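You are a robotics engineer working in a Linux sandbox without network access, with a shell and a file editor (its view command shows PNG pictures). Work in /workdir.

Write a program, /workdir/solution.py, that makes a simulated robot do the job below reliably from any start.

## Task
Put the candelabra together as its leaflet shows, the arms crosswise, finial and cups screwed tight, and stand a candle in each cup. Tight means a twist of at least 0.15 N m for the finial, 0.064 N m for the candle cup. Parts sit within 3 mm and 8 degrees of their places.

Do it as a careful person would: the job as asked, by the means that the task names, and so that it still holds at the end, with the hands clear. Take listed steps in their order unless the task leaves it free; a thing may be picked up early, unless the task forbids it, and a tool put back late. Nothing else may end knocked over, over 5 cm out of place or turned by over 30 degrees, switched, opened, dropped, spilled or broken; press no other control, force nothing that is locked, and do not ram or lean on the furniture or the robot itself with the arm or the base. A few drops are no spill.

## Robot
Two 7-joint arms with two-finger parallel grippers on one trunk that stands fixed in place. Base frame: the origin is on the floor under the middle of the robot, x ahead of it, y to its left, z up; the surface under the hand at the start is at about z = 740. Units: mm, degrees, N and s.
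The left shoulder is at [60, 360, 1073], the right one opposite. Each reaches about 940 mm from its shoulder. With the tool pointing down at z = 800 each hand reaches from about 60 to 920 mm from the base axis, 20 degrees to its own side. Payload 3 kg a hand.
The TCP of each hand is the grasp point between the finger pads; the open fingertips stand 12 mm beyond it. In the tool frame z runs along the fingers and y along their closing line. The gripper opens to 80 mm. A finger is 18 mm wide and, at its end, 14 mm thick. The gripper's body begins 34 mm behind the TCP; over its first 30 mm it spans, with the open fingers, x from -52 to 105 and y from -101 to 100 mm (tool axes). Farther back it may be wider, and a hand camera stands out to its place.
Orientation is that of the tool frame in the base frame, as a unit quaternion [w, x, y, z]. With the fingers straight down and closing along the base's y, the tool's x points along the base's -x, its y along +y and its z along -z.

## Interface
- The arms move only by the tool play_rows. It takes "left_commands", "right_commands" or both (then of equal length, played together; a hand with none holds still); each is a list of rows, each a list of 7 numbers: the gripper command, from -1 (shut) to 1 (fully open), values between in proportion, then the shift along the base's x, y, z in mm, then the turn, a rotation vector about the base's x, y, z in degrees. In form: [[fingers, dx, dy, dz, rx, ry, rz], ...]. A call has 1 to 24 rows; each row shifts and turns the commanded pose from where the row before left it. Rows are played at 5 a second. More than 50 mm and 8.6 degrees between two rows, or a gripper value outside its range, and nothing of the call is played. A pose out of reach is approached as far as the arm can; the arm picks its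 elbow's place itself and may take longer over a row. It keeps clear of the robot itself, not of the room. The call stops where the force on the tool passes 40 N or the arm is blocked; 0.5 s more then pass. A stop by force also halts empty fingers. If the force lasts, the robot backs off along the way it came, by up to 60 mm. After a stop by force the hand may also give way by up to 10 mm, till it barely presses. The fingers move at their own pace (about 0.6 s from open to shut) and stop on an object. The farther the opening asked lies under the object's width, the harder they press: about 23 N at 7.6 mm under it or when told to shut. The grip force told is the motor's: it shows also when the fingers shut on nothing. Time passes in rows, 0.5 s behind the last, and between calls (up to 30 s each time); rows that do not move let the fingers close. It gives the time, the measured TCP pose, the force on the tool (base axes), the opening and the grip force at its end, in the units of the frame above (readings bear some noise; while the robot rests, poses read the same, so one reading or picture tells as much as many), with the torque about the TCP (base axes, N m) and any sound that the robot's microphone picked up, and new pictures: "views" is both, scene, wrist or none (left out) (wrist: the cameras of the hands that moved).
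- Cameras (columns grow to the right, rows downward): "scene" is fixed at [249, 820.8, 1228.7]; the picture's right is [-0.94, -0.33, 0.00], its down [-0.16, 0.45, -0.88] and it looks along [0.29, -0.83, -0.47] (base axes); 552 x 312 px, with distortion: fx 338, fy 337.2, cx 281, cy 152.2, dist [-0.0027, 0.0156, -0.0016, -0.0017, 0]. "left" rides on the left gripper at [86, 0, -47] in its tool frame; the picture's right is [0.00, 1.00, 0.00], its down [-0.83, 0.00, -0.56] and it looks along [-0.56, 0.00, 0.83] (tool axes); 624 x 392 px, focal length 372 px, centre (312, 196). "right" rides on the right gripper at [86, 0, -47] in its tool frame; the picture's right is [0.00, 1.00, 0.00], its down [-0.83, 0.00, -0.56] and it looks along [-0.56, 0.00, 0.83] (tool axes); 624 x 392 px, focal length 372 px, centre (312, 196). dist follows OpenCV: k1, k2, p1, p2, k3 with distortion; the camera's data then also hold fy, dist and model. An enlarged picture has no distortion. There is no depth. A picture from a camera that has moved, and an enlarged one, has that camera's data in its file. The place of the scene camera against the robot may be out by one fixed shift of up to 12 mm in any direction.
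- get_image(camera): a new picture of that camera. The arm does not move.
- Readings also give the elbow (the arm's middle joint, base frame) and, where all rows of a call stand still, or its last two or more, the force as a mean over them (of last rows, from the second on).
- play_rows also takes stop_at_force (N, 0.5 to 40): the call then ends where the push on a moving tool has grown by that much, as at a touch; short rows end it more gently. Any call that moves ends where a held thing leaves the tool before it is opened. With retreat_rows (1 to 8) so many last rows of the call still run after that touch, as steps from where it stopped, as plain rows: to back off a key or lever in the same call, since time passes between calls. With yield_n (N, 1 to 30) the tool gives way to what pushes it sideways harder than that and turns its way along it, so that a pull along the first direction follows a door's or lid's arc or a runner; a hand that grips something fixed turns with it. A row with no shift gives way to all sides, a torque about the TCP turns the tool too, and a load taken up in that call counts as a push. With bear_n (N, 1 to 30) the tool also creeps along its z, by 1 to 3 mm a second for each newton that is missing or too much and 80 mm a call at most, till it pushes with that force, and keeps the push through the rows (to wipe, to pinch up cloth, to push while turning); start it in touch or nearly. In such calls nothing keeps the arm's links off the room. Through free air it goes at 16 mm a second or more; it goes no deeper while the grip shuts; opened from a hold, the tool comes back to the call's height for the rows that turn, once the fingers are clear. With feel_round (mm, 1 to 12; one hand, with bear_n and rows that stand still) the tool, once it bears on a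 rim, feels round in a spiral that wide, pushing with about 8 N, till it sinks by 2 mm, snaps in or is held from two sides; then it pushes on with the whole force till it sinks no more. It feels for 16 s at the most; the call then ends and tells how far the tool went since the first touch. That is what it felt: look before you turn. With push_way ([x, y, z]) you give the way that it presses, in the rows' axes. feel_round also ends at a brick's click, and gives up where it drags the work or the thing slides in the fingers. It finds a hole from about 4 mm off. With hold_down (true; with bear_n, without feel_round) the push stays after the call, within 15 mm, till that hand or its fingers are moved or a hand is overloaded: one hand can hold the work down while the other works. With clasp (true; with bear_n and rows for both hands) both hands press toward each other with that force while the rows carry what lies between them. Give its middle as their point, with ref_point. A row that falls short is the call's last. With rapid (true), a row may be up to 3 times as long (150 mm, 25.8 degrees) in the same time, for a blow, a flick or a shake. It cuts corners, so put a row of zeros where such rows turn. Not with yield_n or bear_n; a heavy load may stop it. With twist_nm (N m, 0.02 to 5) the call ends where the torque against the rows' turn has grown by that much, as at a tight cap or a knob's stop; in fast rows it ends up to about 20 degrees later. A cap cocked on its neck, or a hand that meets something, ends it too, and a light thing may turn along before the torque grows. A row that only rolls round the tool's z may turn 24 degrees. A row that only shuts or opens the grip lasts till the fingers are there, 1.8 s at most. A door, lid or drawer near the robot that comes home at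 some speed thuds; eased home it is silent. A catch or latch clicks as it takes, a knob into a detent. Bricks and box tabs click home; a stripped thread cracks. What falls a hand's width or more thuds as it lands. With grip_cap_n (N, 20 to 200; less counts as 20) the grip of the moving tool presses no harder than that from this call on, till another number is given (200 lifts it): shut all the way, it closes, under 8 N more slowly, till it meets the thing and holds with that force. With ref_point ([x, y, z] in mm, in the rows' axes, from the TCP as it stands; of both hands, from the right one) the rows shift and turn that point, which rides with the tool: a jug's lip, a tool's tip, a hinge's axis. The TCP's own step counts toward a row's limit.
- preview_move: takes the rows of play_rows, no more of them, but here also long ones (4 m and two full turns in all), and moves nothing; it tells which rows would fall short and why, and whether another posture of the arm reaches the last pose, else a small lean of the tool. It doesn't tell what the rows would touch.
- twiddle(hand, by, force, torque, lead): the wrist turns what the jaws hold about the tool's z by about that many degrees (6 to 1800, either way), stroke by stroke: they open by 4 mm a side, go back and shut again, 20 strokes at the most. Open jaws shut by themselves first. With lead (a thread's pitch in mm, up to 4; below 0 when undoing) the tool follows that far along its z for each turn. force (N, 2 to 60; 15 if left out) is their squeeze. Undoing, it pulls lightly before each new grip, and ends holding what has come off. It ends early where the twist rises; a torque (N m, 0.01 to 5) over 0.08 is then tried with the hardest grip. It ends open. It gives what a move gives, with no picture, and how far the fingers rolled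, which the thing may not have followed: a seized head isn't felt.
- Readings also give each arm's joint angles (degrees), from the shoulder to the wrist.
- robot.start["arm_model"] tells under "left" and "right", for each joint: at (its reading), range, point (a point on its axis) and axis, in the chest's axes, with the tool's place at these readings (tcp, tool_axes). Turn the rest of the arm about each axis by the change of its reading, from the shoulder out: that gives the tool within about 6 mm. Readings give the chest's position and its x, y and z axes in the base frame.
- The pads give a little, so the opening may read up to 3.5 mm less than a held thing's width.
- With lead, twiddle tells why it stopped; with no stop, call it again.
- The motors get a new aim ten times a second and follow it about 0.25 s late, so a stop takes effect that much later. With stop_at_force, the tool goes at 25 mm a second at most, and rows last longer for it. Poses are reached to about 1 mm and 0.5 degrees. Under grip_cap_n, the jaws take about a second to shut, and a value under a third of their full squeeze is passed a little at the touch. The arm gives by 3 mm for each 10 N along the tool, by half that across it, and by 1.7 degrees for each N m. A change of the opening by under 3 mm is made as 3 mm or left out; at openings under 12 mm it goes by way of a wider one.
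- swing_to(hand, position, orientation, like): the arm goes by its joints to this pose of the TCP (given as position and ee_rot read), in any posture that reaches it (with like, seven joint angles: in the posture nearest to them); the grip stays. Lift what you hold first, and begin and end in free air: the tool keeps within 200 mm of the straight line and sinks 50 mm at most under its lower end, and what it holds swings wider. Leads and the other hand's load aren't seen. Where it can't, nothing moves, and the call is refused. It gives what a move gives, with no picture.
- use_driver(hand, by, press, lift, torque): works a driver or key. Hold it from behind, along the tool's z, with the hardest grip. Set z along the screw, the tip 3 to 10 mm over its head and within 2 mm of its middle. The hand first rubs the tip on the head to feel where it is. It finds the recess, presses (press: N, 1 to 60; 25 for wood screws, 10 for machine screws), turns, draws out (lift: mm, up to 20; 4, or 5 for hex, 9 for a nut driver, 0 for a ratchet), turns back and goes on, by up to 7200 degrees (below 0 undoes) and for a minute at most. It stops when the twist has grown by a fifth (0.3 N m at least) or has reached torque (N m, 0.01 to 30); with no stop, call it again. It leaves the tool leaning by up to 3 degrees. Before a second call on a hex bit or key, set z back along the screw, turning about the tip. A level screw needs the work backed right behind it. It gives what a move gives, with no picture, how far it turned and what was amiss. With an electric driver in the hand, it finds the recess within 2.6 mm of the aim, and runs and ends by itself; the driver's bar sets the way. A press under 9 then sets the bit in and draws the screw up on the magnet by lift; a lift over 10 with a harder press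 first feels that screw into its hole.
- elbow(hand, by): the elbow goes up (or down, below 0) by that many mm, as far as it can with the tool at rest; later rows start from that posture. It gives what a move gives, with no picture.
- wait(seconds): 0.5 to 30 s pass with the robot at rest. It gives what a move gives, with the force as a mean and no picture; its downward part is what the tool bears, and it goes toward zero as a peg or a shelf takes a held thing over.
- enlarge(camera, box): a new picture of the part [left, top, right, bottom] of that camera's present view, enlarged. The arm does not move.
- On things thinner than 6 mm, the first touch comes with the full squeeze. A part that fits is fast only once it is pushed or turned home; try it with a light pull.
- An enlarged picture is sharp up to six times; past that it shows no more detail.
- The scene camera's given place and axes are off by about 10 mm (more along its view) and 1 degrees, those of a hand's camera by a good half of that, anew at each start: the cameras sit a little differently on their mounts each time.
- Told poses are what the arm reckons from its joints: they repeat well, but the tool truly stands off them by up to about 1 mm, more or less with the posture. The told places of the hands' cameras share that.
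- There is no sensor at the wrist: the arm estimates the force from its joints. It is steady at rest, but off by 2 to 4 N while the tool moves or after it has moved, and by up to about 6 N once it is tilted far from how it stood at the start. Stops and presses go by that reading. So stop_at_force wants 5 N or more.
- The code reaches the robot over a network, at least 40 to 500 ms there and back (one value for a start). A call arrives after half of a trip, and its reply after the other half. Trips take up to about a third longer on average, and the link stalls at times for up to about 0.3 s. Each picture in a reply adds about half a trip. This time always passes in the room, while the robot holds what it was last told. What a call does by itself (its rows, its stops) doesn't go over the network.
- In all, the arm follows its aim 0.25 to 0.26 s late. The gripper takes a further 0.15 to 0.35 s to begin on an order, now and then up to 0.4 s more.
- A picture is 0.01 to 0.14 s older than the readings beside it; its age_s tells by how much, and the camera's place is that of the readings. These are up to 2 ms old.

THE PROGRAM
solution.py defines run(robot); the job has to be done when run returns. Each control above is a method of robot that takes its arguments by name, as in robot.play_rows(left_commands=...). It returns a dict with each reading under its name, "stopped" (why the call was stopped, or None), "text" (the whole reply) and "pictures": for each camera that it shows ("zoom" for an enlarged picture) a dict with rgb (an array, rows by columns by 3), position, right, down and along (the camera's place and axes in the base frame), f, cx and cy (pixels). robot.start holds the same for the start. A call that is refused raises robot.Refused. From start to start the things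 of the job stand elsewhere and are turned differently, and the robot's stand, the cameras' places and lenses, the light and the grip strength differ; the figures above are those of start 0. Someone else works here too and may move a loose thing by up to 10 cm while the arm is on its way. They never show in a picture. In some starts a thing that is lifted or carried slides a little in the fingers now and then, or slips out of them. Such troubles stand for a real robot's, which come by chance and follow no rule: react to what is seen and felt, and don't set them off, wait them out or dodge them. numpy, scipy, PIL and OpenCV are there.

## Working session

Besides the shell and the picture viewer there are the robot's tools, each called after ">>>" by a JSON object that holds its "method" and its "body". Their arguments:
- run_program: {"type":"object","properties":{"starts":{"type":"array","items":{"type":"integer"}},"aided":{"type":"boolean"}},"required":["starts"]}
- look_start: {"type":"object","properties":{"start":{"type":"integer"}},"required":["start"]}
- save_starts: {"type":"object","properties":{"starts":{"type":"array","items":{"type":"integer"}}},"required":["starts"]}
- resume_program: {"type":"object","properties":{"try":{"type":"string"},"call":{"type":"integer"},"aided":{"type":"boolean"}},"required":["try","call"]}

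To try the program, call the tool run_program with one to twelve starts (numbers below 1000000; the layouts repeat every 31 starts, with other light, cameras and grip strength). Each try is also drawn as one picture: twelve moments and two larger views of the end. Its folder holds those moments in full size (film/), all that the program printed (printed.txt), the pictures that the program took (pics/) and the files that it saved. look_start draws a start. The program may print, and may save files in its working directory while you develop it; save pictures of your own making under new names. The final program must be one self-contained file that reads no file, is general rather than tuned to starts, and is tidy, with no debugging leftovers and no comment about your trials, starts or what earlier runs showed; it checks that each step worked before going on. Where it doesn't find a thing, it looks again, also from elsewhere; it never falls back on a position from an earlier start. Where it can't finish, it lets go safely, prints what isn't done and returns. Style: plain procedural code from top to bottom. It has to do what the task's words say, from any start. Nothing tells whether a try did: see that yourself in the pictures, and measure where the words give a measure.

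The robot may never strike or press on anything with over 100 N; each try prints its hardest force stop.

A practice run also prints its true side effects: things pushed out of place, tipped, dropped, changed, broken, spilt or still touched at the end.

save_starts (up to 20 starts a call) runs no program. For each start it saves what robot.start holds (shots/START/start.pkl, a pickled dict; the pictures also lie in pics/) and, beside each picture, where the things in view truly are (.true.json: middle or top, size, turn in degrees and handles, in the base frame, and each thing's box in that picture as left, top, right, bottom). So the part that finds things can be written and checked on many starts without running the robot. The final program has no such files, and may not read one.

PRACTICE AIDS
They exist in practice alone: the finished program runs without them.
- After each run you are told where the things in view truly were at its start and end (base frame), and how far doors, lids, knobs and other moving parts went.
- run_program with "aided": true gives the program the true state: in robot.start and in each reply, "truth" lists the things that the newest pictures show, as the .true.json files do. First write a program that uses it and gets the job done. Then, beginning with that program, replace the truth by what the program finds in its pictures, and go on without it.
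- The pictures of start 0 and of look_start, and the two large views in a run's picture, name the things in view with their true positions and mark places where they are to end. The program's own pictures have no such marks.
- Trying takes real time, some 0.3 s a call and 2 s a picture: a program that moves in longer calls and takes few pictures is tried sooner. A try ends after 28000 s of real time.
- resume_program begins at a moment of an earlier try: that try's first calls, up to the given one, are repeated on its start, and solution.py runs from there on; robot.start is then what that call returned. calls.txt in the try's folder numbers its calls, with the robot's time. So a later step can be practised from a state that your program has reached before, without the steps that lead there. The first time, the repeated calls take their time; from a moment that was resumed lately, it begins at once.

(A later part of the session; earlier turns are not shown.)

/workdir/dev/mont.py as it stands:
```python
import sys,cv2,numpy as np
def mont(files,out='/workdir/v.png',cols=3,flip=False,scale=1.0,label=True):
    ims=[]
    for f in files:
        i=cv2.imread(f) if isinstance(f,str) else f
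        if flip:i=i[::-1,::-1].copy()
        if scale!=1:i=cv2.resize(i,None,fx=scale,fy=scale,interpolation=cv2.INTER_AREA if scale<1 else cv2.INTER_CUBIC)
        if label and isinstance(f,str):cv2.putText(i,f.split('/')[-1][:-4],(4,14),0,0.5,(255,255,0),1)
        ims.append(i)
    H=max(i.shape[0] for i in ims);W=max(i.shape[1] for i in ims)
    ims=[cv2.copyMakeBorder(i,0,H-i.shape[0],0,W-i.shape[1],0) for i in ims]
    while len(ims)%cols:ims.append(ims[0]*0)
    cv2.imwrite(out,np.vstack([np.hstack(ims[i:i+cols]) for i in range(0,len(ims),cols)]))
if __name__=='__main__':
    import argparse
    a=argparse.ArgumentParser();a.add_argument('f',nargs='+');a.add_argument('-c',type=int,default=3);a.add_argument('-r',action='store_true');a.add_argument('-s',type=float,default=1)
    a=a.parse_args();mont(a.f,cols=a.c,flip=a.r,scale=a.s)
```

```bash
cd /workdir; cat src/h_act.py; cat dev/z_dev.py; cat dev/lg.sh dev/lf.sh dev/jl.sh dev/sub.py
```

```text
# ---------------------------------------------------------------- taking and setting down

def take(hand, thing, grasp, opening, width):
    """Shuts the fingers on a thing on the table, after a close look at it. Returns the tool's pose.

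    A grasp that fails by itself stays on the list of those that aren't tried again.
    """
    kind, before, planned = thing["kind"], thing["pose"], grasp
    state["failed"].append(planned)
    travel(hand, backed(grasp, HOVER), opening)
    there = confirm([look(hand)], thing, table_slack(kind, before))
    grasp = thing["pose"] @ inverse(before) @ grasp
    if not there or np.linalg.norm(grasp[:3, 3] - planned[:3, 3]) > 6:
        state["failed"].pop()
        if not there:
            lose(thing)
        raise Setback(f"the {kind} is not where it was seen")
    settle(hand, backed(grasp, HOVER - 10))
    if feel(hand, (HOVER - 10) * grasp[:3, 2], 4) > 2.5:
        raise Setback(f"the hand met something on its way to the {kind}")
    tool = measured(hand)
    felt = set_fingers(hand, 0)
    trace("width", kind, hand, felt, reading(hand, "gripper_force"), tool_angles(hand, tool))
    if not -5.5 < felt - width < 2.5:
        raise Setback(f"the fingers missed the {kind}")
    state["failed"].pop()
    return tool


def pick(hand, thing, grasp, opening):
    """Takes a thing from the table and lifts it a little. The fingers centre it, and square up an arm."""
    tool = take(hand, thing, grasp, opening, GRASP[thing["kind"]][0])
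    if thing["kind"] in SPAN:
        skew = wrap(tool_yaw(tool) - heading(thing["pose"][:3, 0]), 180)
        update(thing, thing["pose"] @ make_pose(0, turn(UP * skew)))
    grip = inverse(tool) @ thing["pose"]
    along = grip[:3, 2] @ -grip[:3, 3]
    thing["grip"] = shifted(grip, [0, -(grip[1, 3] + along * grip[1, 2]), 0])
    state["held"][hand] = thing
    glide(hand, shifted(state["aim"][hand], UP * 30), 10)


def let_go(hand, opening):
    """Opens the fingers and draws the hand back along them."""
    state["held"].pop(hand, None)
    set_fingers(hand, opening)
    glide(hand, backed(state["aim"][hand], HOVER), 15)


def set_down(hand, thing, pose, opening):
    """Lowers the held thing till it touches the table at that pose, and lets go."""
    travel(hand, shifted(pose @ inverse(thing["grip"]), UP * 62))
    confirm_grip([look(hand)], thing)
    glide(hand, shifted(pose @ inverse(thing["grip"]), UP * 60))
    left = feel(hand, -UP * 48, 5)
    left = left + 12 if left > 2.5 else feel(hand, -UP * 15, 1.5, 6) - 3
    trace("set down", thing["kind"], left)
    if left > 16:
        raise Setback(f"something is in the way of the {thing['kind']}")
    update(thing, grounded(thing["kind"], shifted(pose, (measured(hand) @ thing["grip"] - pose)[:3, 3])))
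    let_go(hand, opening)


def make_room(thing, site):
    """Slides a thing that the hand can't get at into the open, or else takes a neighbour away."""
    plan = plan_drag(thing)
    if plan is not None:
        hand, grasp, width, step = plan
        trace("drag", thing["kind"], hand, grasp, step)
        take(hand, thing, grasp, width + 12, width)
        update(thing, shifted(thing["pose"], step * (1 - feel(hand, step, 4, 10) / np.linalg.norm(step))))
        let_go(hand, width + 12)
        if not confirm([look(hand)], thing, table_slack(thing["kind"], thing["pose"])):
            lose(thing)
            raise Setback(f"the {thing['kind']} has swung round")
        return
    distances = [(np.linalg.norm(other["pose"][:2, 3] - thing["pose"][:2, 3]), other) for other in loose_things()]
    for distance, other in sorted(distances, key=lambda entry: entry[0]):
        if other is not thing and distance < 220 and shift(other, site):
            return
    raise Setback(f"there is no way to take the {thing['kind']}")


def shift(thing, site):
    """Brings a thing to a better place on the table. Tells whether the hand could get at it."""
    state["awkward"].append((thing["kind"], thing["pose"]))
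    plan = plan_shift(thing, site)
    if plan is not None:
        hand, grasp, opening, pose = plan
        trace("shift", thing["kind"], hand, thing["pose"], pose)
        pick(hand, thing, grasp, opening)
        set_down(hand, thing, pose, opening)
    return plan is not None


def move_away(thing, site):
    for _ in range(4):
        if shift(thing, site):
            return
        make_room(thing, site)
    raise Setback(f"there is no way to take the {thing['kind']}")


def fetch(kind, hands):
    """Takes a part of that kind from above, after bringing it in or standing it up if need be."""
    site = things_of("post")[0]["pose"]
    for _ in range(6):
        parts = [thing for thing in things_of(kind) if not thing["fixed"]]
        if not parts:
            raise Setback(f"the {kind} is not found")
        parts.sort(key=lambda thing: np.linalg.norm(thing["pose"][:2, 3] - site[:2, 3]))
        for thing in parts:
            for hand, grasp, opening in good_grasps(thing, (0,), hands) if tilt(thing["pose"]) < 20 else ():
                pick(hand, thing, grasp, opening)
                return hand, thing
        if not any(shift(thing, site) for thing in parts):
            make_room(parts[0], site)
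    raise Setback(f"the {kind} can't be taken from above")


# ---------------------------------------------------------------- putting parts on

# For each threaded part: how high it rests on its stud before it is turned, the twist (N m) that
# ends the turning, the twist that is then felt with shut fingers, and the push down meanwhile.
THREAD = {"finial": (6.0, 0.2, 0.27, 2.5), "cup": (3.0, 0.14, 0.2, 0.0)}
PITCH = 1.0
PROBES = sorted(((1.3 * (i + j / 2), 1.126 * j) for i in range(-2, 3) for j in range(-2, 3) if abs(i + j) < 3),
                key=lambda probe: np.hypot(probe[0], 1.2 * probe[1]))


def turning_room(hand, kind, target, without):
    """The widest range of yaws, as (highest, lowest), through which the open hand can turn over a part at the target."""
    point = apply(target, UP * GRASP[kind][1])
    about = heading(point - SHOULDER[hand]) + WRIST_MIDDLE[hand]
    yaws = about + np.arange(-155.0, 156.0, 5)
    poses = np.array([make_pose(point, tool_axes(yaw)) for yaw in yaws])
    free = strain(hand, poses) < 0.9
    if kind != "finial":
        free &= clearance(hand, poses, GRASP[kind][0] + 21, obstacles(without)) > 5
    labels, count = ndimage.label(free)
    if not count:
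        return 0.0, 0.0
    widest = yaws[labels == np.argmax(np.bincount(labels)[1:]) + 1]
    return widest[-1], widest[0]


def placing_poses(hand, kind, grip, target):
    """The tool poses in reach that hold a part at the target, the handiest first."""
    yaws = (0, 180) if kind in SPAN else range(0, 360, 10)
    poses = np.array([target @ make_pose(0, turn(UP * yaw)) @ inverse(grip) for yaw in yaws])
    angles = np.array([tool_angles(hand, pose)[0] for pose in poses])
    effort = np.maximum(strain(hand, poses), strain(hand, np.array([shifted(pose, UP * 100) for pose in poses])))
    cost = 8 * effort + np.abs(angles - tool_angles(hand, state["aim"][hand])[0]) / 90
    if kind in ("cup", "candle"):
        inward = heading(things_of("post")[0]["pose"][:3, 3] - target[:3, 3])
        cost += np.abs(wrap(angles - inward)) / 20 - clearance(hand, poses, GRASP[kind][0] + 14, obstacles())
    return [poses[i] for i in np.argsort(cost) if effort[i] < 1.1]


def able_hands(kind, target):
    """The hands that can put a part on at the target, and turn it there if it has a thread."""
    grip = inverse(make_pose(UP * GRASP[kind][1], tool_axes(0)))
    hands = [hand for hand in HANDS if placing_poses(hand, kind, grip, target)
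             and (kind not in THREAD or np.subtract(*turning_room(hand, kind, target, ())) >= 35)]
    if not hands:
        raise Setback(f"the place of the {kind} is out of reach")
    return hands


def aim_at(hand, thing, base, offset, entry):
    """Looks at the base and the held thing from two sides. Returns the tool pose that seats the thing."""
    poses = placing_poses(hand, thing["kind"], thing["grip"], base["pose"] @ offset)
    if not poses:
        raise Setback(f"the place of the {thing['kind']} is out of reach")
    tool, views = poses[0], []
    spin = heading((inverse(base["pose"] @ offset) @ tool @ thing["grip"])[:3, 0])
    sides = [lifted_clear(hand, shifted(tool, UP * (entry + 35) + 65 * side * tool[:3, 1]), reading(hand, "grip_width"))
             for side in (1, -1)]
    for pose in sorted(sides, key=lambda pose: np.linalg.norm(pose[:3, 3] - state["aim"][hand][:3, 3])):
        travel(hand, pose if strain(hand, pose[None])[0] < 1.1 else shifted(tool, UP * (entry + 70)))
        views.append(look(hand))
    slid = confirm_grip(views[-1:], thing)
    keep("aim", views)
    if slid > 8 and thing.get("regrips", 0) < 2:
        thing["regrips"] = thing.get("regrips", 0) + 1
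        raise Setback(f"the {thing['kind']} has slid in the fingers")
    confirm_stack(views)
    if base["kind"] != "post":
        confirm(views, base, [0.5, 0.5, 0, 0, 0, 1.0 * (base["kind"] in SPAN)])
    return base["pose"] @ offset @ make_pose(0, turn(UP * spin)) @ inverse(thing["grip"])


def put_on(hand, thing, base, offset):
    """Lowers the held thing over its post or stud, or into its cup, feeling for the way in."""
    kind = thing["kind"]
    entry = HEIGHT[base["kind"]] - offset[2, 3]
    seated = aim_at(hand, thing, base, offset, entry)
    travel(hand, shifted(seated, UP * (entry + 22)))
    thing.update(pose=base["pose"] @ offset, on=base, place=offset, fixed=True)
    lowest, enough = (THREAD[kind][0] - 1 if kind in THREAD else -1.0), 3.0
    if base["kind"] == "post":
        lowest = max(lowest, base["pose"][2, 3] + HEIGHT["post"] - 31 - seated[2, 3])
    if kind == "candle":
        enough = entry - 6
    above = entry + 16
    glide(hand, shifted(seated, UP * above))
    for count, probe in enumerate(PROBES):
        settle(hand, shifted(seated, seated[:3, :2] @ probe + UP * above))
        left = feel(hand, UP * (lowest - above), 1.2 if kind in ("cup", "candle") else 2.0, 6)
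        if left > enough and count % 6 == 0:
            depth = thing["grip"][2, 3]
            confirm_grip([look(hand)], thing)
            left -= thing["grip"][2, 3] - depth
            lowest += thing["grip"][2, 3] - depth
        trace("put on", kind, np.array(probe), "left", left, "above seat", lowest + left, reading(hand, "ft_force"))
        if left <= enough:
            return
        above = measured(hand)[2, 3] - seated[2, 3] + 4
        glide(hand, shifted(state["aim"][hand], UP * 4), 5)
    feel(hand, UP * (entry + 22 - above), 5)
    thing.update(on=None, fixed=False)
    raise Setback(f"the {kind} does not go on")


def feel_tight(hand, kind, yaw):
    """Grips a part hard and turns it on by small steps. Tells whether it has resisted with enough twist."""
    _, _, twist, push = THREAD[kind]
    point = state["aim"][hand][:3, 3]
    glide(hand, make_pose(point, tool_axes(yaw + 4)))
    glide(hand, make_pose(point, tool_axes(yaw)))
    set_fingers(hand, 0)
    point = point - UP * push
    play(hand, [make_pose(point, tool_axes(yaw))] * 2)
    idle = reading(hand, "ft_torque")[2]
    for angle in np.cumsum(np.linspace(1.0, 3.0, 18 if kind == "finial" else 8)):
        play(hand, [make_pose(point, tool_axes(yaw - angle))] * 2)
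        trace("   snug", angle, reading(hand, "ft_torque")[2] - idle, reading(hand, "ft_force"), reading(hand, "grip_width"))
        if reading(hand, "ft_torque")[2] - idle > twist:
            return True
    set_fingers(hand, GRASP[kind][0] + 12)
    return False


def screw(hand, thing, axis):
    """Turns a part that sits on its stud till it is tight. axis is a point on the stud's axis."""
    kind = thing["kind"]
    rest, twist = THREAD[kind][:2]
    highest, lowest = turning_room(hand, kind, thing["pose"], (thing,))
    height, turned, stops = thing["pose"][2, 3] + GRASP[kind][1] + rest, thing.get("turned", 0.0), 0
    needed = 360 * rest / PITCH
    trace("screw", kind, hand, highest, lowest)
    while not thing.get("tight"):
        if turned > 1.7 * needed or highest - lowest < 25:
            raise Setback(f"the {kind} does not get tight")
        state["opening"][hand] = GRASP[kind][0] + 12
        glide(hand, make_pose([*axis[:2], height - min(turned, needed) / 360 * PITCH], tool_axes(highest)))
        reply = note(state["robot"].twiddle(hand=hand, by=float(highest - lowest), lead=PITCH, torque=twist))
        state["aim"][hand] = measured(hand)
        thing["turned"] = turned = turned + reply["fingers rolled"]
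        stops = stops + 1 if reply["stopped"] else 0
        if reply["stopped"]:
            trace("   twiddle", turned, reply["stopped"], tool_angles(hand, measured(hand)))
            if "twist" not in reply["stopped"] and "too hard" not in reply["stopped"]:
                raise Setback(f"turning the {kind}: {reply['stopped']}")
            state["opening"][hand] = GRASP[kind][0] + 12
            thing["tight"] = feel_tight(hand, kind, min(highest - 5, (highest + lowest) / 2 + 10)) or stops == 3


def covered(view, thing):
    """Whether a thing that isn't brass hides the brass that it sits on."""
    points = apply(thing["pose"], ring(7.0, 5.0 if thing["kind"] == "bead" else 28.0))
    return np.mean(brassiness(sample(view["rgb"], project(view, camera_pose(view), points)[None])) > 0.2) < 0.3


def height_over_seat(view, thing):
    """How far above its seat a part sits, or None if the view doesn't show it there."""
    if thing["kind"] in MATERIAL:
        return 0.0 if covered(view, thing) else None
    seat = thing["on"]["pose"] @ thing["place"]
    guesses = [shifted(seat, UP * rise) for rise in range(0, 70 if thing["on"]["kind"] == "post" else 1, 8)]
    pose = best_fit([view], thing, guesses, [0.2, 0.2, 5, 0, 0, 4 * (thing["kind"] in SPAN)], (8,))
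    return None if pose is None else pose[2, 3] - seat[2, 3]


def inspect(hand, thing):
    """Looks at a part that was put on, from a second side if need be. Returns its height over its seat."""
    views = []
    for attempt in range(3):
        if attempt or np.linalg.norm(state["aim"][hand][:2, 3] - thing["pose"][:2, 3]) > 10:
            yaw = heading(thing["pose"][:3, 3] - SHOULDER[hand]) + WRIST_MIDDLE[hand] + 70 * (attempt - 1)
            travel(hand, lifted_clear(hand, make_pose(thing["pose"][:3, 3] + UP * 120, tool_axes(yaw)), 60), 60)
        views.append(look(hand))
        keep("seat", views)
        base, thing["on"] = thing["on"], None
        try:
            confirm_stack(views)
        finally:
            thing.update(on=base, pose=base["pose"] @ thing["place"])
        rise = height_over_seat(views[-1], thing)
        trace("seated", thing["kind"], rise)
        if rise is not None and rise < 2.5 + (thing["kind"] in THREAD and not thing.get("tight")) * 7:
            break
    thing["doubtful"] = rise is None
    if rise is None:
        raise Setback(f"the {thing['kind']} is not in its place")
    return rise


def mount(kind, base, offset):
    """Puts a part of that kind in its place on the base, and checks it. Returns the part."""
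    target = base["pose"] @ offset
    thing = next((part for part in things_of(kind) if part.get("on") is base and np.allclose(part["place"], offset)), None)
    if thing is not None and thing.get("done"):
        return thing
    hands = able_hands(kind, target) if thing is None else [min(HANDS, key=lambda hand: -SIDE[hand] * target[1, 3])]
    if thing is None:
        hand, thing = fetch(kind, hands)
        put_on(hand, thing, base, offset)
        axis = (measured(hand) @ thing["grip"])[:3, 3]
        state["held"].pop(hand)
        set_fingers(hand, GRASP[kind][0] + 12)
    else:
        hand = hands[0]
        inspect(hand, thing)
        axis = thing["pose"][:3, 3]
        if kind in THREAD and not thing.get("tight"):
            hand = max(HANDS, key=lambda hand: np.subtract(*turning_room(hand, kind, thing["pose"], (thing,))))
            grasp = make_pose(axis + UP * (GRASP[kind][1] + THREAD[kind][0]), tool_axes(np.mean(turning_room(hand, kind, thing["pose"], (thing,)))))
            travel(hand, backed(grasp, HOVER), GRASP[kind][0] + 14)
            if feel(hand, -UP * HOVER, 4) > 2.5:
                raise Setback(f"the hand met something on its way to the {kind}")
    if kind in THREAD and not thing.get("tight"):
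        checkpoint("screw")
        screw(hand, thing, axis)
    let_go(hand, GRASP[kind][0] + 12)
    if inspect(hand, thing) > 2.5:
        raise Setback(f"the {kind} sits too high")
    thing["done"] = True
    return thing


# ================================================================ development only
import pickle, traceback
DEV={'j':open('joints.txt','w'),'n':0,'log':open('log.txt','w'),'k':0}
def fmt(a):
    if isinstance(a,np.ndarray) and a.shape==(4,4):
        return '<%.1f,%.1f,%.1f y%.1f t%.1f>'%(*a[:3,3],heading(a[:3,0]) if tilt(a)<45 or tilt(a)>135 else heading(a[:3,2]),tilt(a))
    if isinstance(a,np.ndarray): return str(a.round(1).tolist())
    if isinstance(a,(float,np.floating)): return '%.2f'%a
    return str(a)
def trace(*a):
    print('#%d t%.0f'%(DEV['n'],state['reply']['time_s']),*map(fmt,a),file=DEV['log'],flush=True)
def slim(): return {k:v for k,v in state.items() if k not in('robot','reply')}
def checkpoint(name):
    pickle.dump(slim(),open('cp_%d.pkl'%DEV['n'],'wb'));trace('CHECKPOINT',name);truth_line()
def keep(name,views):
    if name=='aim':
        T=DEV.get('truth') or [];trace('   truth',*['%s%s y%d'%(t['name'][-6:],[int(v) for v in t['centre']],t['yaw']) for t in T if 'foot' in t['name'] or ('arm' in t['name'] and t['centre'][2]>790)])
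    pickle.dump((slim(),[dict(v,rgb=v['rgb'].astype('f2')) for v in views]),open('%s_%d.pkl'%(name,DEV['n']),'wb'))
def truth_line(r=60):
    T=DEV.get('truth')
    if T and things_of('post'):
        p=things_of('post')[0]['pose'][:2,3]
        trace('  truth',*['%s%s y%d t%d z%s'%(t['name'][-6:],[int(v) for v in t['centre'][:2]],t['yaw'],t['tilt'],t['foot_top_z'][0]) for t in T if np.hypot(*(t['centre'][:2]-p))<110 and (t['foot_top_z'][0]>745 or 'foot' in t['name'])])
class Spy:
    def __init__(s,r): s.r=r;s.start=r.start;s.Refused=r.Refused
    def __getattr__(s,name):
        def f(**k):
            if state['reply']['time_s']>DEV.get('cap',2500): raise RuntimeError('dev time cap')
            r=getattr(s.r,name)(**k);DEV['n']+=1
            if name not in('get_image','wait'):
                for h in HANDS:
                    if k.get('hand')==h or h+'_commands' in k:
                        w,x,y,z=r[h+'_ee_rot'];P=make_pose(r[h+'_position'],Rotation.from_quat([x,y,z,w]).as_matrix())
                        _print(DEV['n'],name[:5],h[0],'%.0f'%r['time_s'],fmt(P[:3,3]),fmt(tool_angles(h,P)),'e',np.round(r[h+'_elbow']).astype(int).tolist(),'j',np.round(r[h+'_joint angles']).astype(int).tolist(),'F',r[h+'_ft_force'],r[h+'_ft_torque'][2],'w',r[h+'_grip_width'],file=DEV['j'],flush=True)
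            if r.get('truth'):DEV['truth']=r['truth']
            extra=[l for l in r['text'].split('\n') if l and not l.startswith(('left_','right_','chest','time_s','left joints','right joints','stops so'))]
            if extra and name in('play_rows','wait','swing_to') : trace('   reply',[l[:260] for l in extra])
            return r
        return f
_print=print
def print(*a,**k):
    _print(*a,**k)
    if 'file' not in k: trace('PRINT',*a)
_run=run
def resume(robot,path,n):
    state.update(awkward=[]);state.update(pickle.load(open(path,'rb')));state.update(robot=Spy(robot),reply=robot.start);DEV['n']=n
def run(robot):
    try: experiment(robot) if 'experiment' in globals() else _run(Spy(robot))
    except Exception: traceback.print_exc()
#!/bin/bash
# lg.sh RUN [from] [to]: compact log
awk -v a=${2:-0} -v b=${3:-99999} '{n=substr($1,2)+0; if(n>=a&&n<=b) print}' /workdir/runs/$1/log.txt | grep -vE "elbow|   fit (post|long arm|short arm) (0\.[789]|1\.0)|  truth a foot.*cover" | sed -E "s/\(. the force on the tool changed.*//; s/hand\): the force on the tool changed.*/force/" | cut -c1-${W:-150}
#!/bin/bash
# lf.sh RUN PATTERN [count]: log from the first line matching the pattern on
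awk -v p="$2" '$0~p{f=1} f' /workdir/runs/$1/log.txt | grep -vE "elbow|   fit (post|long arm|short arm) (0\.[789]|1\.0)|  truth a foot|stopped in row.*force on" | cut -c1-${W:-140} | head -${3:-30}
#!/bin/bash
# jl.sh RUN from to
awk -v a=$2 -v b=$3 '$1>=a && $1<=b' /workdir/runs/$1/joints.txt | sed -E 's/([0-9])\.[0-9]([],])/\1\2/g; s/, /,/g; s/play_ //' | cut -c1-130
def sub(p,*pairs):
    s=open(p).read()
    for a,b in zip(pairs[::2],pairs[1::2]):
        assert a in s,(p,a)
        s=s.replace(a,b)
    open(p,'w').write(s)
def cut(p,a,b,new):
    s=open(p).read();i=s.index(a);j=s.index(b,i) if b else len(s)
    open(p,'w').write(s[:i]+new+s[j:])
```

```bash
cd /workdir; grep -n "PRINT" runs/031_start61/log.txt | head -30; echo; dev/lf.sh 031_start61 "CHECKPOINT long arm" 60
```

```text
26:#86 t156 PRINT setback: the post is not where it was seen
90:#280 t504 PRINT setback: the bead is not where it was seen
94:#290 t523 PRINT setback: the bead is not where it was seen
97:#300 t541 PRINT setback: the bead is not where it was seen
101:#310 t574 PRINT setback: the bead is not where it was seen
113:#339 t646 PRINT setback: stopped in row 6 (right hand): the arm was blocked (forearm on something outside); the commanded pose is now the measured one
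122:#366 t705 PRINT setback: the bead is not where it was seen
126:#380 t731 PRINT setback: the hand met something on its way to the bead
127:#380 t731 PRINT not finished, as the hand met something on its way to the bead; not in place: 1 x bead, 1 x short arm, 1 x collar, 1 x finial, 4 x cup, 4 x candle

#270 t485 CHECKPOINT long arm
#280 t504    fit bead 0.45 none None
#280 t504 PRINT setback: the bead is not where it was seen
#287 t517    found bead <761.6,-50.2,771.5 y22.9 t129.3> 0.57 {'bead': 1}
#287 t517 shift bead right <761.6,-50.2,771.5 y22.9 t129.3> <667.2,-245.4,771.5 y22.9 t129.3>
#290 t523    fit bead 0.26 none None
#290 t523 PRINT setback: the bead is not where it was seen
#297 t536    found bead <777.1,-44.8,740.0 y0.0 t0.0> 0.63 {'bead': 1}
#300 t541    fit bead 0.42 none None
#300 t541 PRINT setback: the bead is not where it was seen
#307 t554    found bead <793.6,-44.2,754.5 y179.4 t74.3> 0.68 {'bead': 1}
#307 t554 shift bead right <793.6,-44.2,754.5 y179.4 t74.3> <660.2,-222.7,754.5 y-90.6 t74.3>
#310 t574    fit bead 0.38 none None
#310 t574 PRINT setback: the bead is not where it was seen
#317 t586    found bead <793.0,-44.9,754.3 y178.1 t73.7> 0.71 {'bead': 1}
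#317 t586 shift bead right <793.0,-44.9,754.3 y178.1 t73.7> <660.6,-222.7,754.3 y-91.9 t73.7>
#320 t605    fit bead 0.45 [-3.4, -0.1, -0.0] <789.7,-45.0,754.2 y179.9 t73.6>
#325 t614 width bead right 37.80 26.50 [-0.9, -0.0, 2.7]
#330 t623    grip bead [0.88, 0.0, 0.0, 0.0, 0.0] [0.1, 0.0, 0.4] free 1.00 [0.6, 2.2, -0.9] 75.40
#333 t630 set down bead 0.60
#335 t634 shift bead right <660.4,-222.9,754.3 y-91.9 t73.7> <640.0,-280.0,740.0 y-148.8 t0.0>
#338 t643    fit bead 0.72 [0.5, 2.2, 7.9] <660.9,-220.6,762.2 y-92.2 t100.1>
#339 t643    reply ['the right forearm leant on something, up to 23 N', 'stopped in row 6 (right hand): the arm was blocked (forearm on some
#339 t646 PRINT setback: stopped in row 6 (right hand): the arm was blocked (forearm on something outside); the commanded pose is now the me
#346 t660 shift bead right <660.9,-220.6,762.2 y-92.2 t100.1> <660.7,-262.3,762.2 y-92.2 t100.1>
#349 t672    fit bead 0.71 [-1.4, 2.3, -6.4] <659.5,-218.3,755.8 y-87.8 t79.5>
#354 t682 width bead right 38.00 25.60 [91.9, -20.6, -0.2]
#358 t688    grip bead [1.0, 0.0, 0.0, 0.0, 0.0] [0.1, -0.0, 0.1] free 1.00 [0.3, -1.0, 1.1] 100.27
#361 t695 set down bead 3.50
#363 t698 shift bead right <662.1,-263.3,762.2 y-92.2 t100.1> <660.7,-302.3,762.2 y-92.2 t100.1>
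#366 t705    fit bead 0.78 [1.6, 9.1, -5.6] <663.7,-254.2,756.5 y-94.9 t82.6>
#366 t705 PRINT setback: the bead is not where it was seen
#373 t718 shift bead right <663.7,-254.2,756.5 y-94.9 t82.6> <660.0,-360.0,740.0 y-124.9 t0.0>
#376 t724    fit bead 0.80 [0.3, -2.9, 6.6] <663.9,-257.2,763.1 y-96.0 t102.5>
#380 t731 PRINT setback: the hand met something on its way to the bead
#380 t731 PRINT not finished, as the hand met something on its way to the bead; not in place: 1 x bead, 1 x short arm, 1 x collar, 1 x finia
```

```bash
cd /workdir; ls runs/031_start61 | head -80 | tr '\n' ' '; ls runs/031_start61/pics | tr '\n' ' '; grep -n "get_image" runs/031_start61/calls.txt | sed -n 25,50p | cut -c1-100; head -30 runs/031_start61/log.txt | cut -c1-200; cat dev/vis.py dev/runviews.py
```

```text
aim_228.pkl aim_258.pkl calls.txt cp_205.pkl cp_240.pkl cp_270.pkl film film.png joints.txt log.txt pics printed.txt seat_240.pkl seat_270.pkl solution.py 000_left.json 000_left.png 000_right.json 000_right.png 000_scene.json 000_scene.png 012_left.json 012_left.png 016_left.json 016_left.png 022_left.json 022_left.png 026_left.json 026_left.png 031_left.json 031_left.png 038_left.json 038_left.png 044_right.json 044_right.png 049_right.json 049_right.png 055_right.json 055_right.png 059_right.json 059_right.png 064_right.json 064_right.png 071_right.json 071_right.png 082_left.json 082_left.png 093_left.json 093_left.png 107_right.json 107_right.png 112_right.json 112_right.png 116_right.json 116_right.png 122_left.json 122_left.png 126_left.json 126_left.png 132_left.json 132_left.png 136_left.json 136_left.png 140_left.json 140_left.png 146_left.json 146_left.png 152_right.json 152_right.png 156_right.json 156_right.png 162_right.json 162_right.png 165_right.json 165_right.png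 170_right.json 170_right.png 175_right.json 175_right.png 182_right.json 182_right.png 192_right.json 192_right.png 210_left.json 210_left.png 214_left.json 214_left.png 217_left.json 217_left.png 220_left.json 220_left.png 232_right.json 232_right.png 235_right.json 235_right.png 239_right.json 239_right.png 242_right.json 242_right.png 252_left.json 252_left.png 263_left.json 263_left.png 267_left.json 267_left.png 280_left.json 280_left.png 284_left.json 284_left.png 296_left.json 296_left.png 299_left.json 299_left.png 312_left.json 312_left.png 322_right.json 322_right.png 327_right.json 327_right.png 330_right.json 330_right.png 333_right.json 333_right.png 337_right.json 337_right.png 341_right.json 341_right.png 344_right.json 344_right.png 348_right.json 348_right.png 351_right.json 351_right.png 355_right.json 355_right.png 359_right.json 359_right.png 362_right.json 362_right.png 366_right.json 366_right.png 376_right.json 376_right.png 385_right.json 385_right.png 390_right.json 390_right.png 393_right.json 393_right.png 396_right.json 396_right.png 406_right.json 406_right.png 414_right.json 414_right.png 419_right.json 419_right.png 422_right.json 422_right.png 425_right.json 425_right.png 128:128 233.0 s get_image
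133:133 240.5 s get_image
136:136 245.9 s get_image
140:140 254.3 s get_image
145:145 264.1 s get_image
151:151 278.6 s get_image
160:160 294.7 s get_image
176:176 324.7 s get_image
179:179 329.2 s get_image
182:182 333.8 s get_image
185:185 338.3 s get_image
196:196 358.8 s get_image
199:199 363.4 s get_image
202:202 368.1 s get_image
205:205 372.5 s get_image
214:214 387.5 s get_image
225:225 406.3 s get_image
228:228 410.3 s get_image
240:240 434.1 s get_image
244:244 440.8 s get_image
255:255 460.4 s get_image
258:258 464.2 s get_image
270:270 485.5 s get_image
280:280 504.4 s get_image
284:284 512.5 s get_image
287:287 517.1 s get_image
#4 t7 elbow -9.10 0.10 0.10
#16 t23 elbow 9.80 0.50 0.50
#23 t36 elbow 13.00 5.40 5.76
#28 t44 elbow -20.80 -0.50 0.57
#32 t49 elbow -11.10 -0.90 0.98
#37 t56 elbow 14.10 14.10 14.10
#41 t62 elbow 20.10 4.30 4.30
#49 t76 elbow 15.80 1.60 1.79
#54 t84 elbow -21.70 -0.50 0.52
#58 t90 elbow -11.10 -1.50 1.55
#58 t90    fit post 0.92 [-0.1, 0.2, 0.0] <566.9,-249.7,740.0 y17.1 t0.0>
#58 t90 surveyed {}
#58 t90 site <490.0,-120.0,740.0 y0.0 t0.0>
#58 t90 shift cup left <521.1,4.6,740.0 y148.9 t0.0> <520.0,60.0,740.0 y148.9 t0.0>
#60 t110 elbow 9.00 -0.10 0.20
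#62 t113 elbow 8.30 3.60 3.77
#65 t117    fit cup 1.00 [0.0, 0.2, 0.0] <521.1,4.8,740.0 y148.9 t0.0>
#70 t128 width cup left 41.80 25.80 [-70.2, 0.1, 0.2]
#74 t133    grip cup [1.0, 1.0, 0.0, 0.0, 0.0] [0.2, 0.0, -0.5] free 1.00 [0.2, 0.1, -0.4] 0.19
#77 t138    reply ["stopped in row 11 (left hand): the force on the tool changed by as much as was asked; the commanded pose now lies on the row's line, as far along as the tool got"]
#77 t141 set down cup -0.80
#79 t144 shift post right <566.9,-249.7,740.0 y17.1 t0.0> <490.0,-120.0,740.0 y0.0 t0.0>
#82 t151 elbow -13.80 -0.10 0.21
#84 t155 elbow 8.30 3.30 3.39
#86 t156    fit post 0.00 none None
#86 t156 PRINT setback: the post is not where it was seen
#93 t170    fit post 0.00 none None
#95 t175 elbow -13.00 -0.40 0.40
#100 t185 elbow 24.20 24.20 24.20
#104 t191 elbow 29.10 1.40 1.40
import sys,json,glob,os,time
sys.path.insert(0,'/workdir')
for n in sorted(glob.glob('/workdir/src/[a-y]_*.py')): exec(compile(open(n).read(),n,'exec'))
from mont import mont
CAM=make_pose([86,0,-47],np.array([[0,1,0],[-0.8261,0,-0.5635],[-0.5635,0,0.8261]]).T)
def reset():
    state.clear(); state.update(mount={h:CAM.copy() for h in HANDS},things=[],held={},doubt=9.0,failed=[],awkward=[])
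def load(f,hand,gain=1,opening=80):
    d=json.load(open(f+'.json')); rgb=cv2.imread(f+'.png')[...,::-1].astype('f4')*np.float32(gain)
    R=np.array([d['right'],d['down'],d['along']]).T; u,_,vt=np.linalg.svd(R)
    told=make_pose(d['position'],u@vt)
    return dict(rgb=np.ascontiguousarray(rgb),told=told,tool=told@inverse(CAM),opening=opening,f=d['f'],centre=np.array([d['cx'],d['cy']])-0.5,hand=hand,hidden=np.zeros(rgb.shape[:2],np.uint8),name=f)
def run_views(folder):
    g={h:100/np.median(load(f'{folder}/pics/000_{h}',h)['rgb'][:280].reshape(-1,3),0) for h in HANDS}
    fs=sorted(glob.glob(f'{folder}/pics/*_left.png')+glob.glob(f'{folder}/pics/*_right.png'))
    return [load(f[:-4],h,g[h]) for f in fs for h in [f[:-4].split('_')[-1]]]
def overlay(view,items,k=1):
    im=cv2.resize(view['rgb'][...,::-1].clip(0,255).astype('u1'),None,fx=k,fy=k,interpolation=cv2.INTER_CUBIC)
    for kind,pose in items:
        cam=inverse(pose)@camera_pose(view)
        p,n=outline(view,cam,SHAPE[kind],max(600,150*len(SHAPE[kind])))
        for u,v in (project(view,cam,p)+0.5)*k-0.5:
            if 0<=u<im.shape[1]-1 and 0<=v<im.shape[0]-1: im[int(round(v)),int(round(u))]=(255,0,255)
    return im
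NAME={'candelabra foot':'foot','black bead':'bead','candle cup':'cup','votive candle':'candle','candelabra leaflet':'leaflet'}
def truth(s):
    th={}
    for c in ['scene','left','right']:
        for t in json.load(open(f'/workdir/shots/{s}/pics/000_{c}.true.json'))['things']:
            th[(t['name'],tuple(t['centre']))]=dict(t,kind=NAME.get(t['name'],t['name']))
    return list(th.values())
reset()
from dbg1 import *
def all_views(run,cp,lo,hi):
    st=pickle.load(open(f'/workdir/runs/{run}/{cp}.pkl','rb'));state.clear();state.update(st)
    out=[]
    for f in sorted(glob.glob(f'/workdir/runs/{run}/pics/*_left.png')+glob.glob(f'/workdir/runs/{run}/pics/*_right.png'),key=lambda f:int(os.path.basename(f).split('_')[0])):
        n,h=os.path.basename(f)[:-4].split('_');n=int(n)
        if n==0 or not lo<=n<=hi: continue
        out.append(load(f[:-4],h,state['gain'][h]))
    pk=pickle.load(open(f'/workdir/shots/{int(run.split("start")[1])}/start.pkl','rb'))
    for h in HANDS:
        w,x,y,z=pk[h+'_ee_rot'];T=make_pose(pk[h+'_position'],Rotation.from_quat([x,y,z,w]).as_matrix())
        M=inverse(T)@load(f'/workdir/runs/{run}/pics/000_{h}',h)['told']
        for v in out:
            if v['hand']==h: v['tool']=v['told']@inverse(M)
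    return out
```

```bash
cd /workdir/runs/031_start61/pics; python3 ../../../dev/mont.py 082_left.png 093_left.png 107_right.png 112_right.png 116_right.png 122_left.png -c 3 -s 0.6; ls *_right.png | sed -n 30,60p | tr '\n' ' '; sed -n 26,60p ../log.txt | grep -v elbow | cut -c1-160
```

```text
348_right.png 351_right.png 355_right.png 359_right.png 362_right.png 366_right.png 376_right.png 385_right.png 390_right.png 393_right.png 396_right.png 406_right.png 414_right.png 419_right.png 422_right.png 425_right.png #86 t156 PRINT setback: the post is not where it was seen
#93 t170    fit post 0.00 none None
#147 t268    fit post 0.91 [80.3, 11.2, 0.0] <647.2,-238.4,740.0 y16.7 t0.0>
#147 t268 site <490.0,-120.0,740.0 y0.0 t0.0>
#147 t268 shift post right <647.2,-238.4,740.0 y16.7 t0.0> <490.0,-120.0,740.0 y0.0 t0.0>
#151 t278    fit post 0.95 [0.3, -0.5, 0.0] <647.5,-238.9,740.0 y14.0 t0.0>
#156 t288 width post right 10.10 25.80 [104.0, -0.1, -0.1]
#160 t294    grip post [0.75, 0.75, 0.75, 0.12, 0.1] [0.2, 0.4, -1.0] free 0.74 [0.1, 1.4, -1.0] 1.57
#163 t302 set down post -1.90
#185 t338    fit post 0.86 [-0.6, 0.7, 0.0] <489.8,-119.3,740.0 y-1.8 t0.0>
#205 t372    fit post 0.84 [0.6, -0.9, 0.0] <490.1,-120.3,740.0 y0.5 t0.0>
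#205 t372 CHECKPOINT site
#205 t372   truth a foot[489, -120] y-180 t0 z740.0
```

View /workdir/v.png

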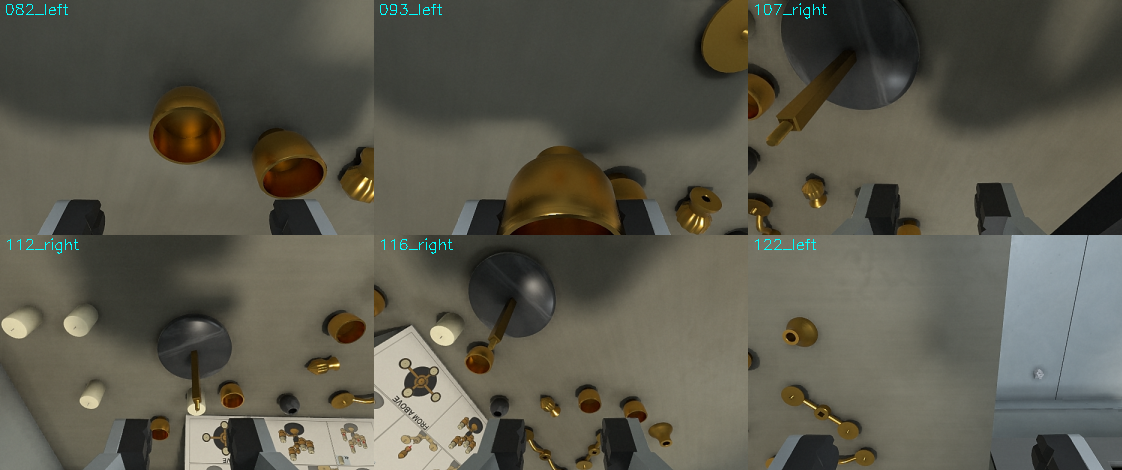

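```bash
cd /workdir/runs/031_start61/pics; ls *.png | tail -25 | tr '\n' ' '; python3 ../../../dev/mont.py 333_right.png 337_right.png 341_right.png 344_right.png 348_right.png 351_right.png 355_right.png 359_right.png 362_right.png 366_right.png 376_right.png 385_right.png -c 3 -s 0.7
```

```text
299_left.png 312_left.png 322_right.png 327_right.png 330_right.png 333_right.png 337_right.png 341_right.png 344_right.png 348_right.png 351_right.png 355_right.png 359_right.png 362_right.png 366_right.png 376_right.png 385_right.png 390_right.png 393_right.png 396_right.png 406_right.png 414_right.png 419_right.png 422_right.png 425_right.png 
```

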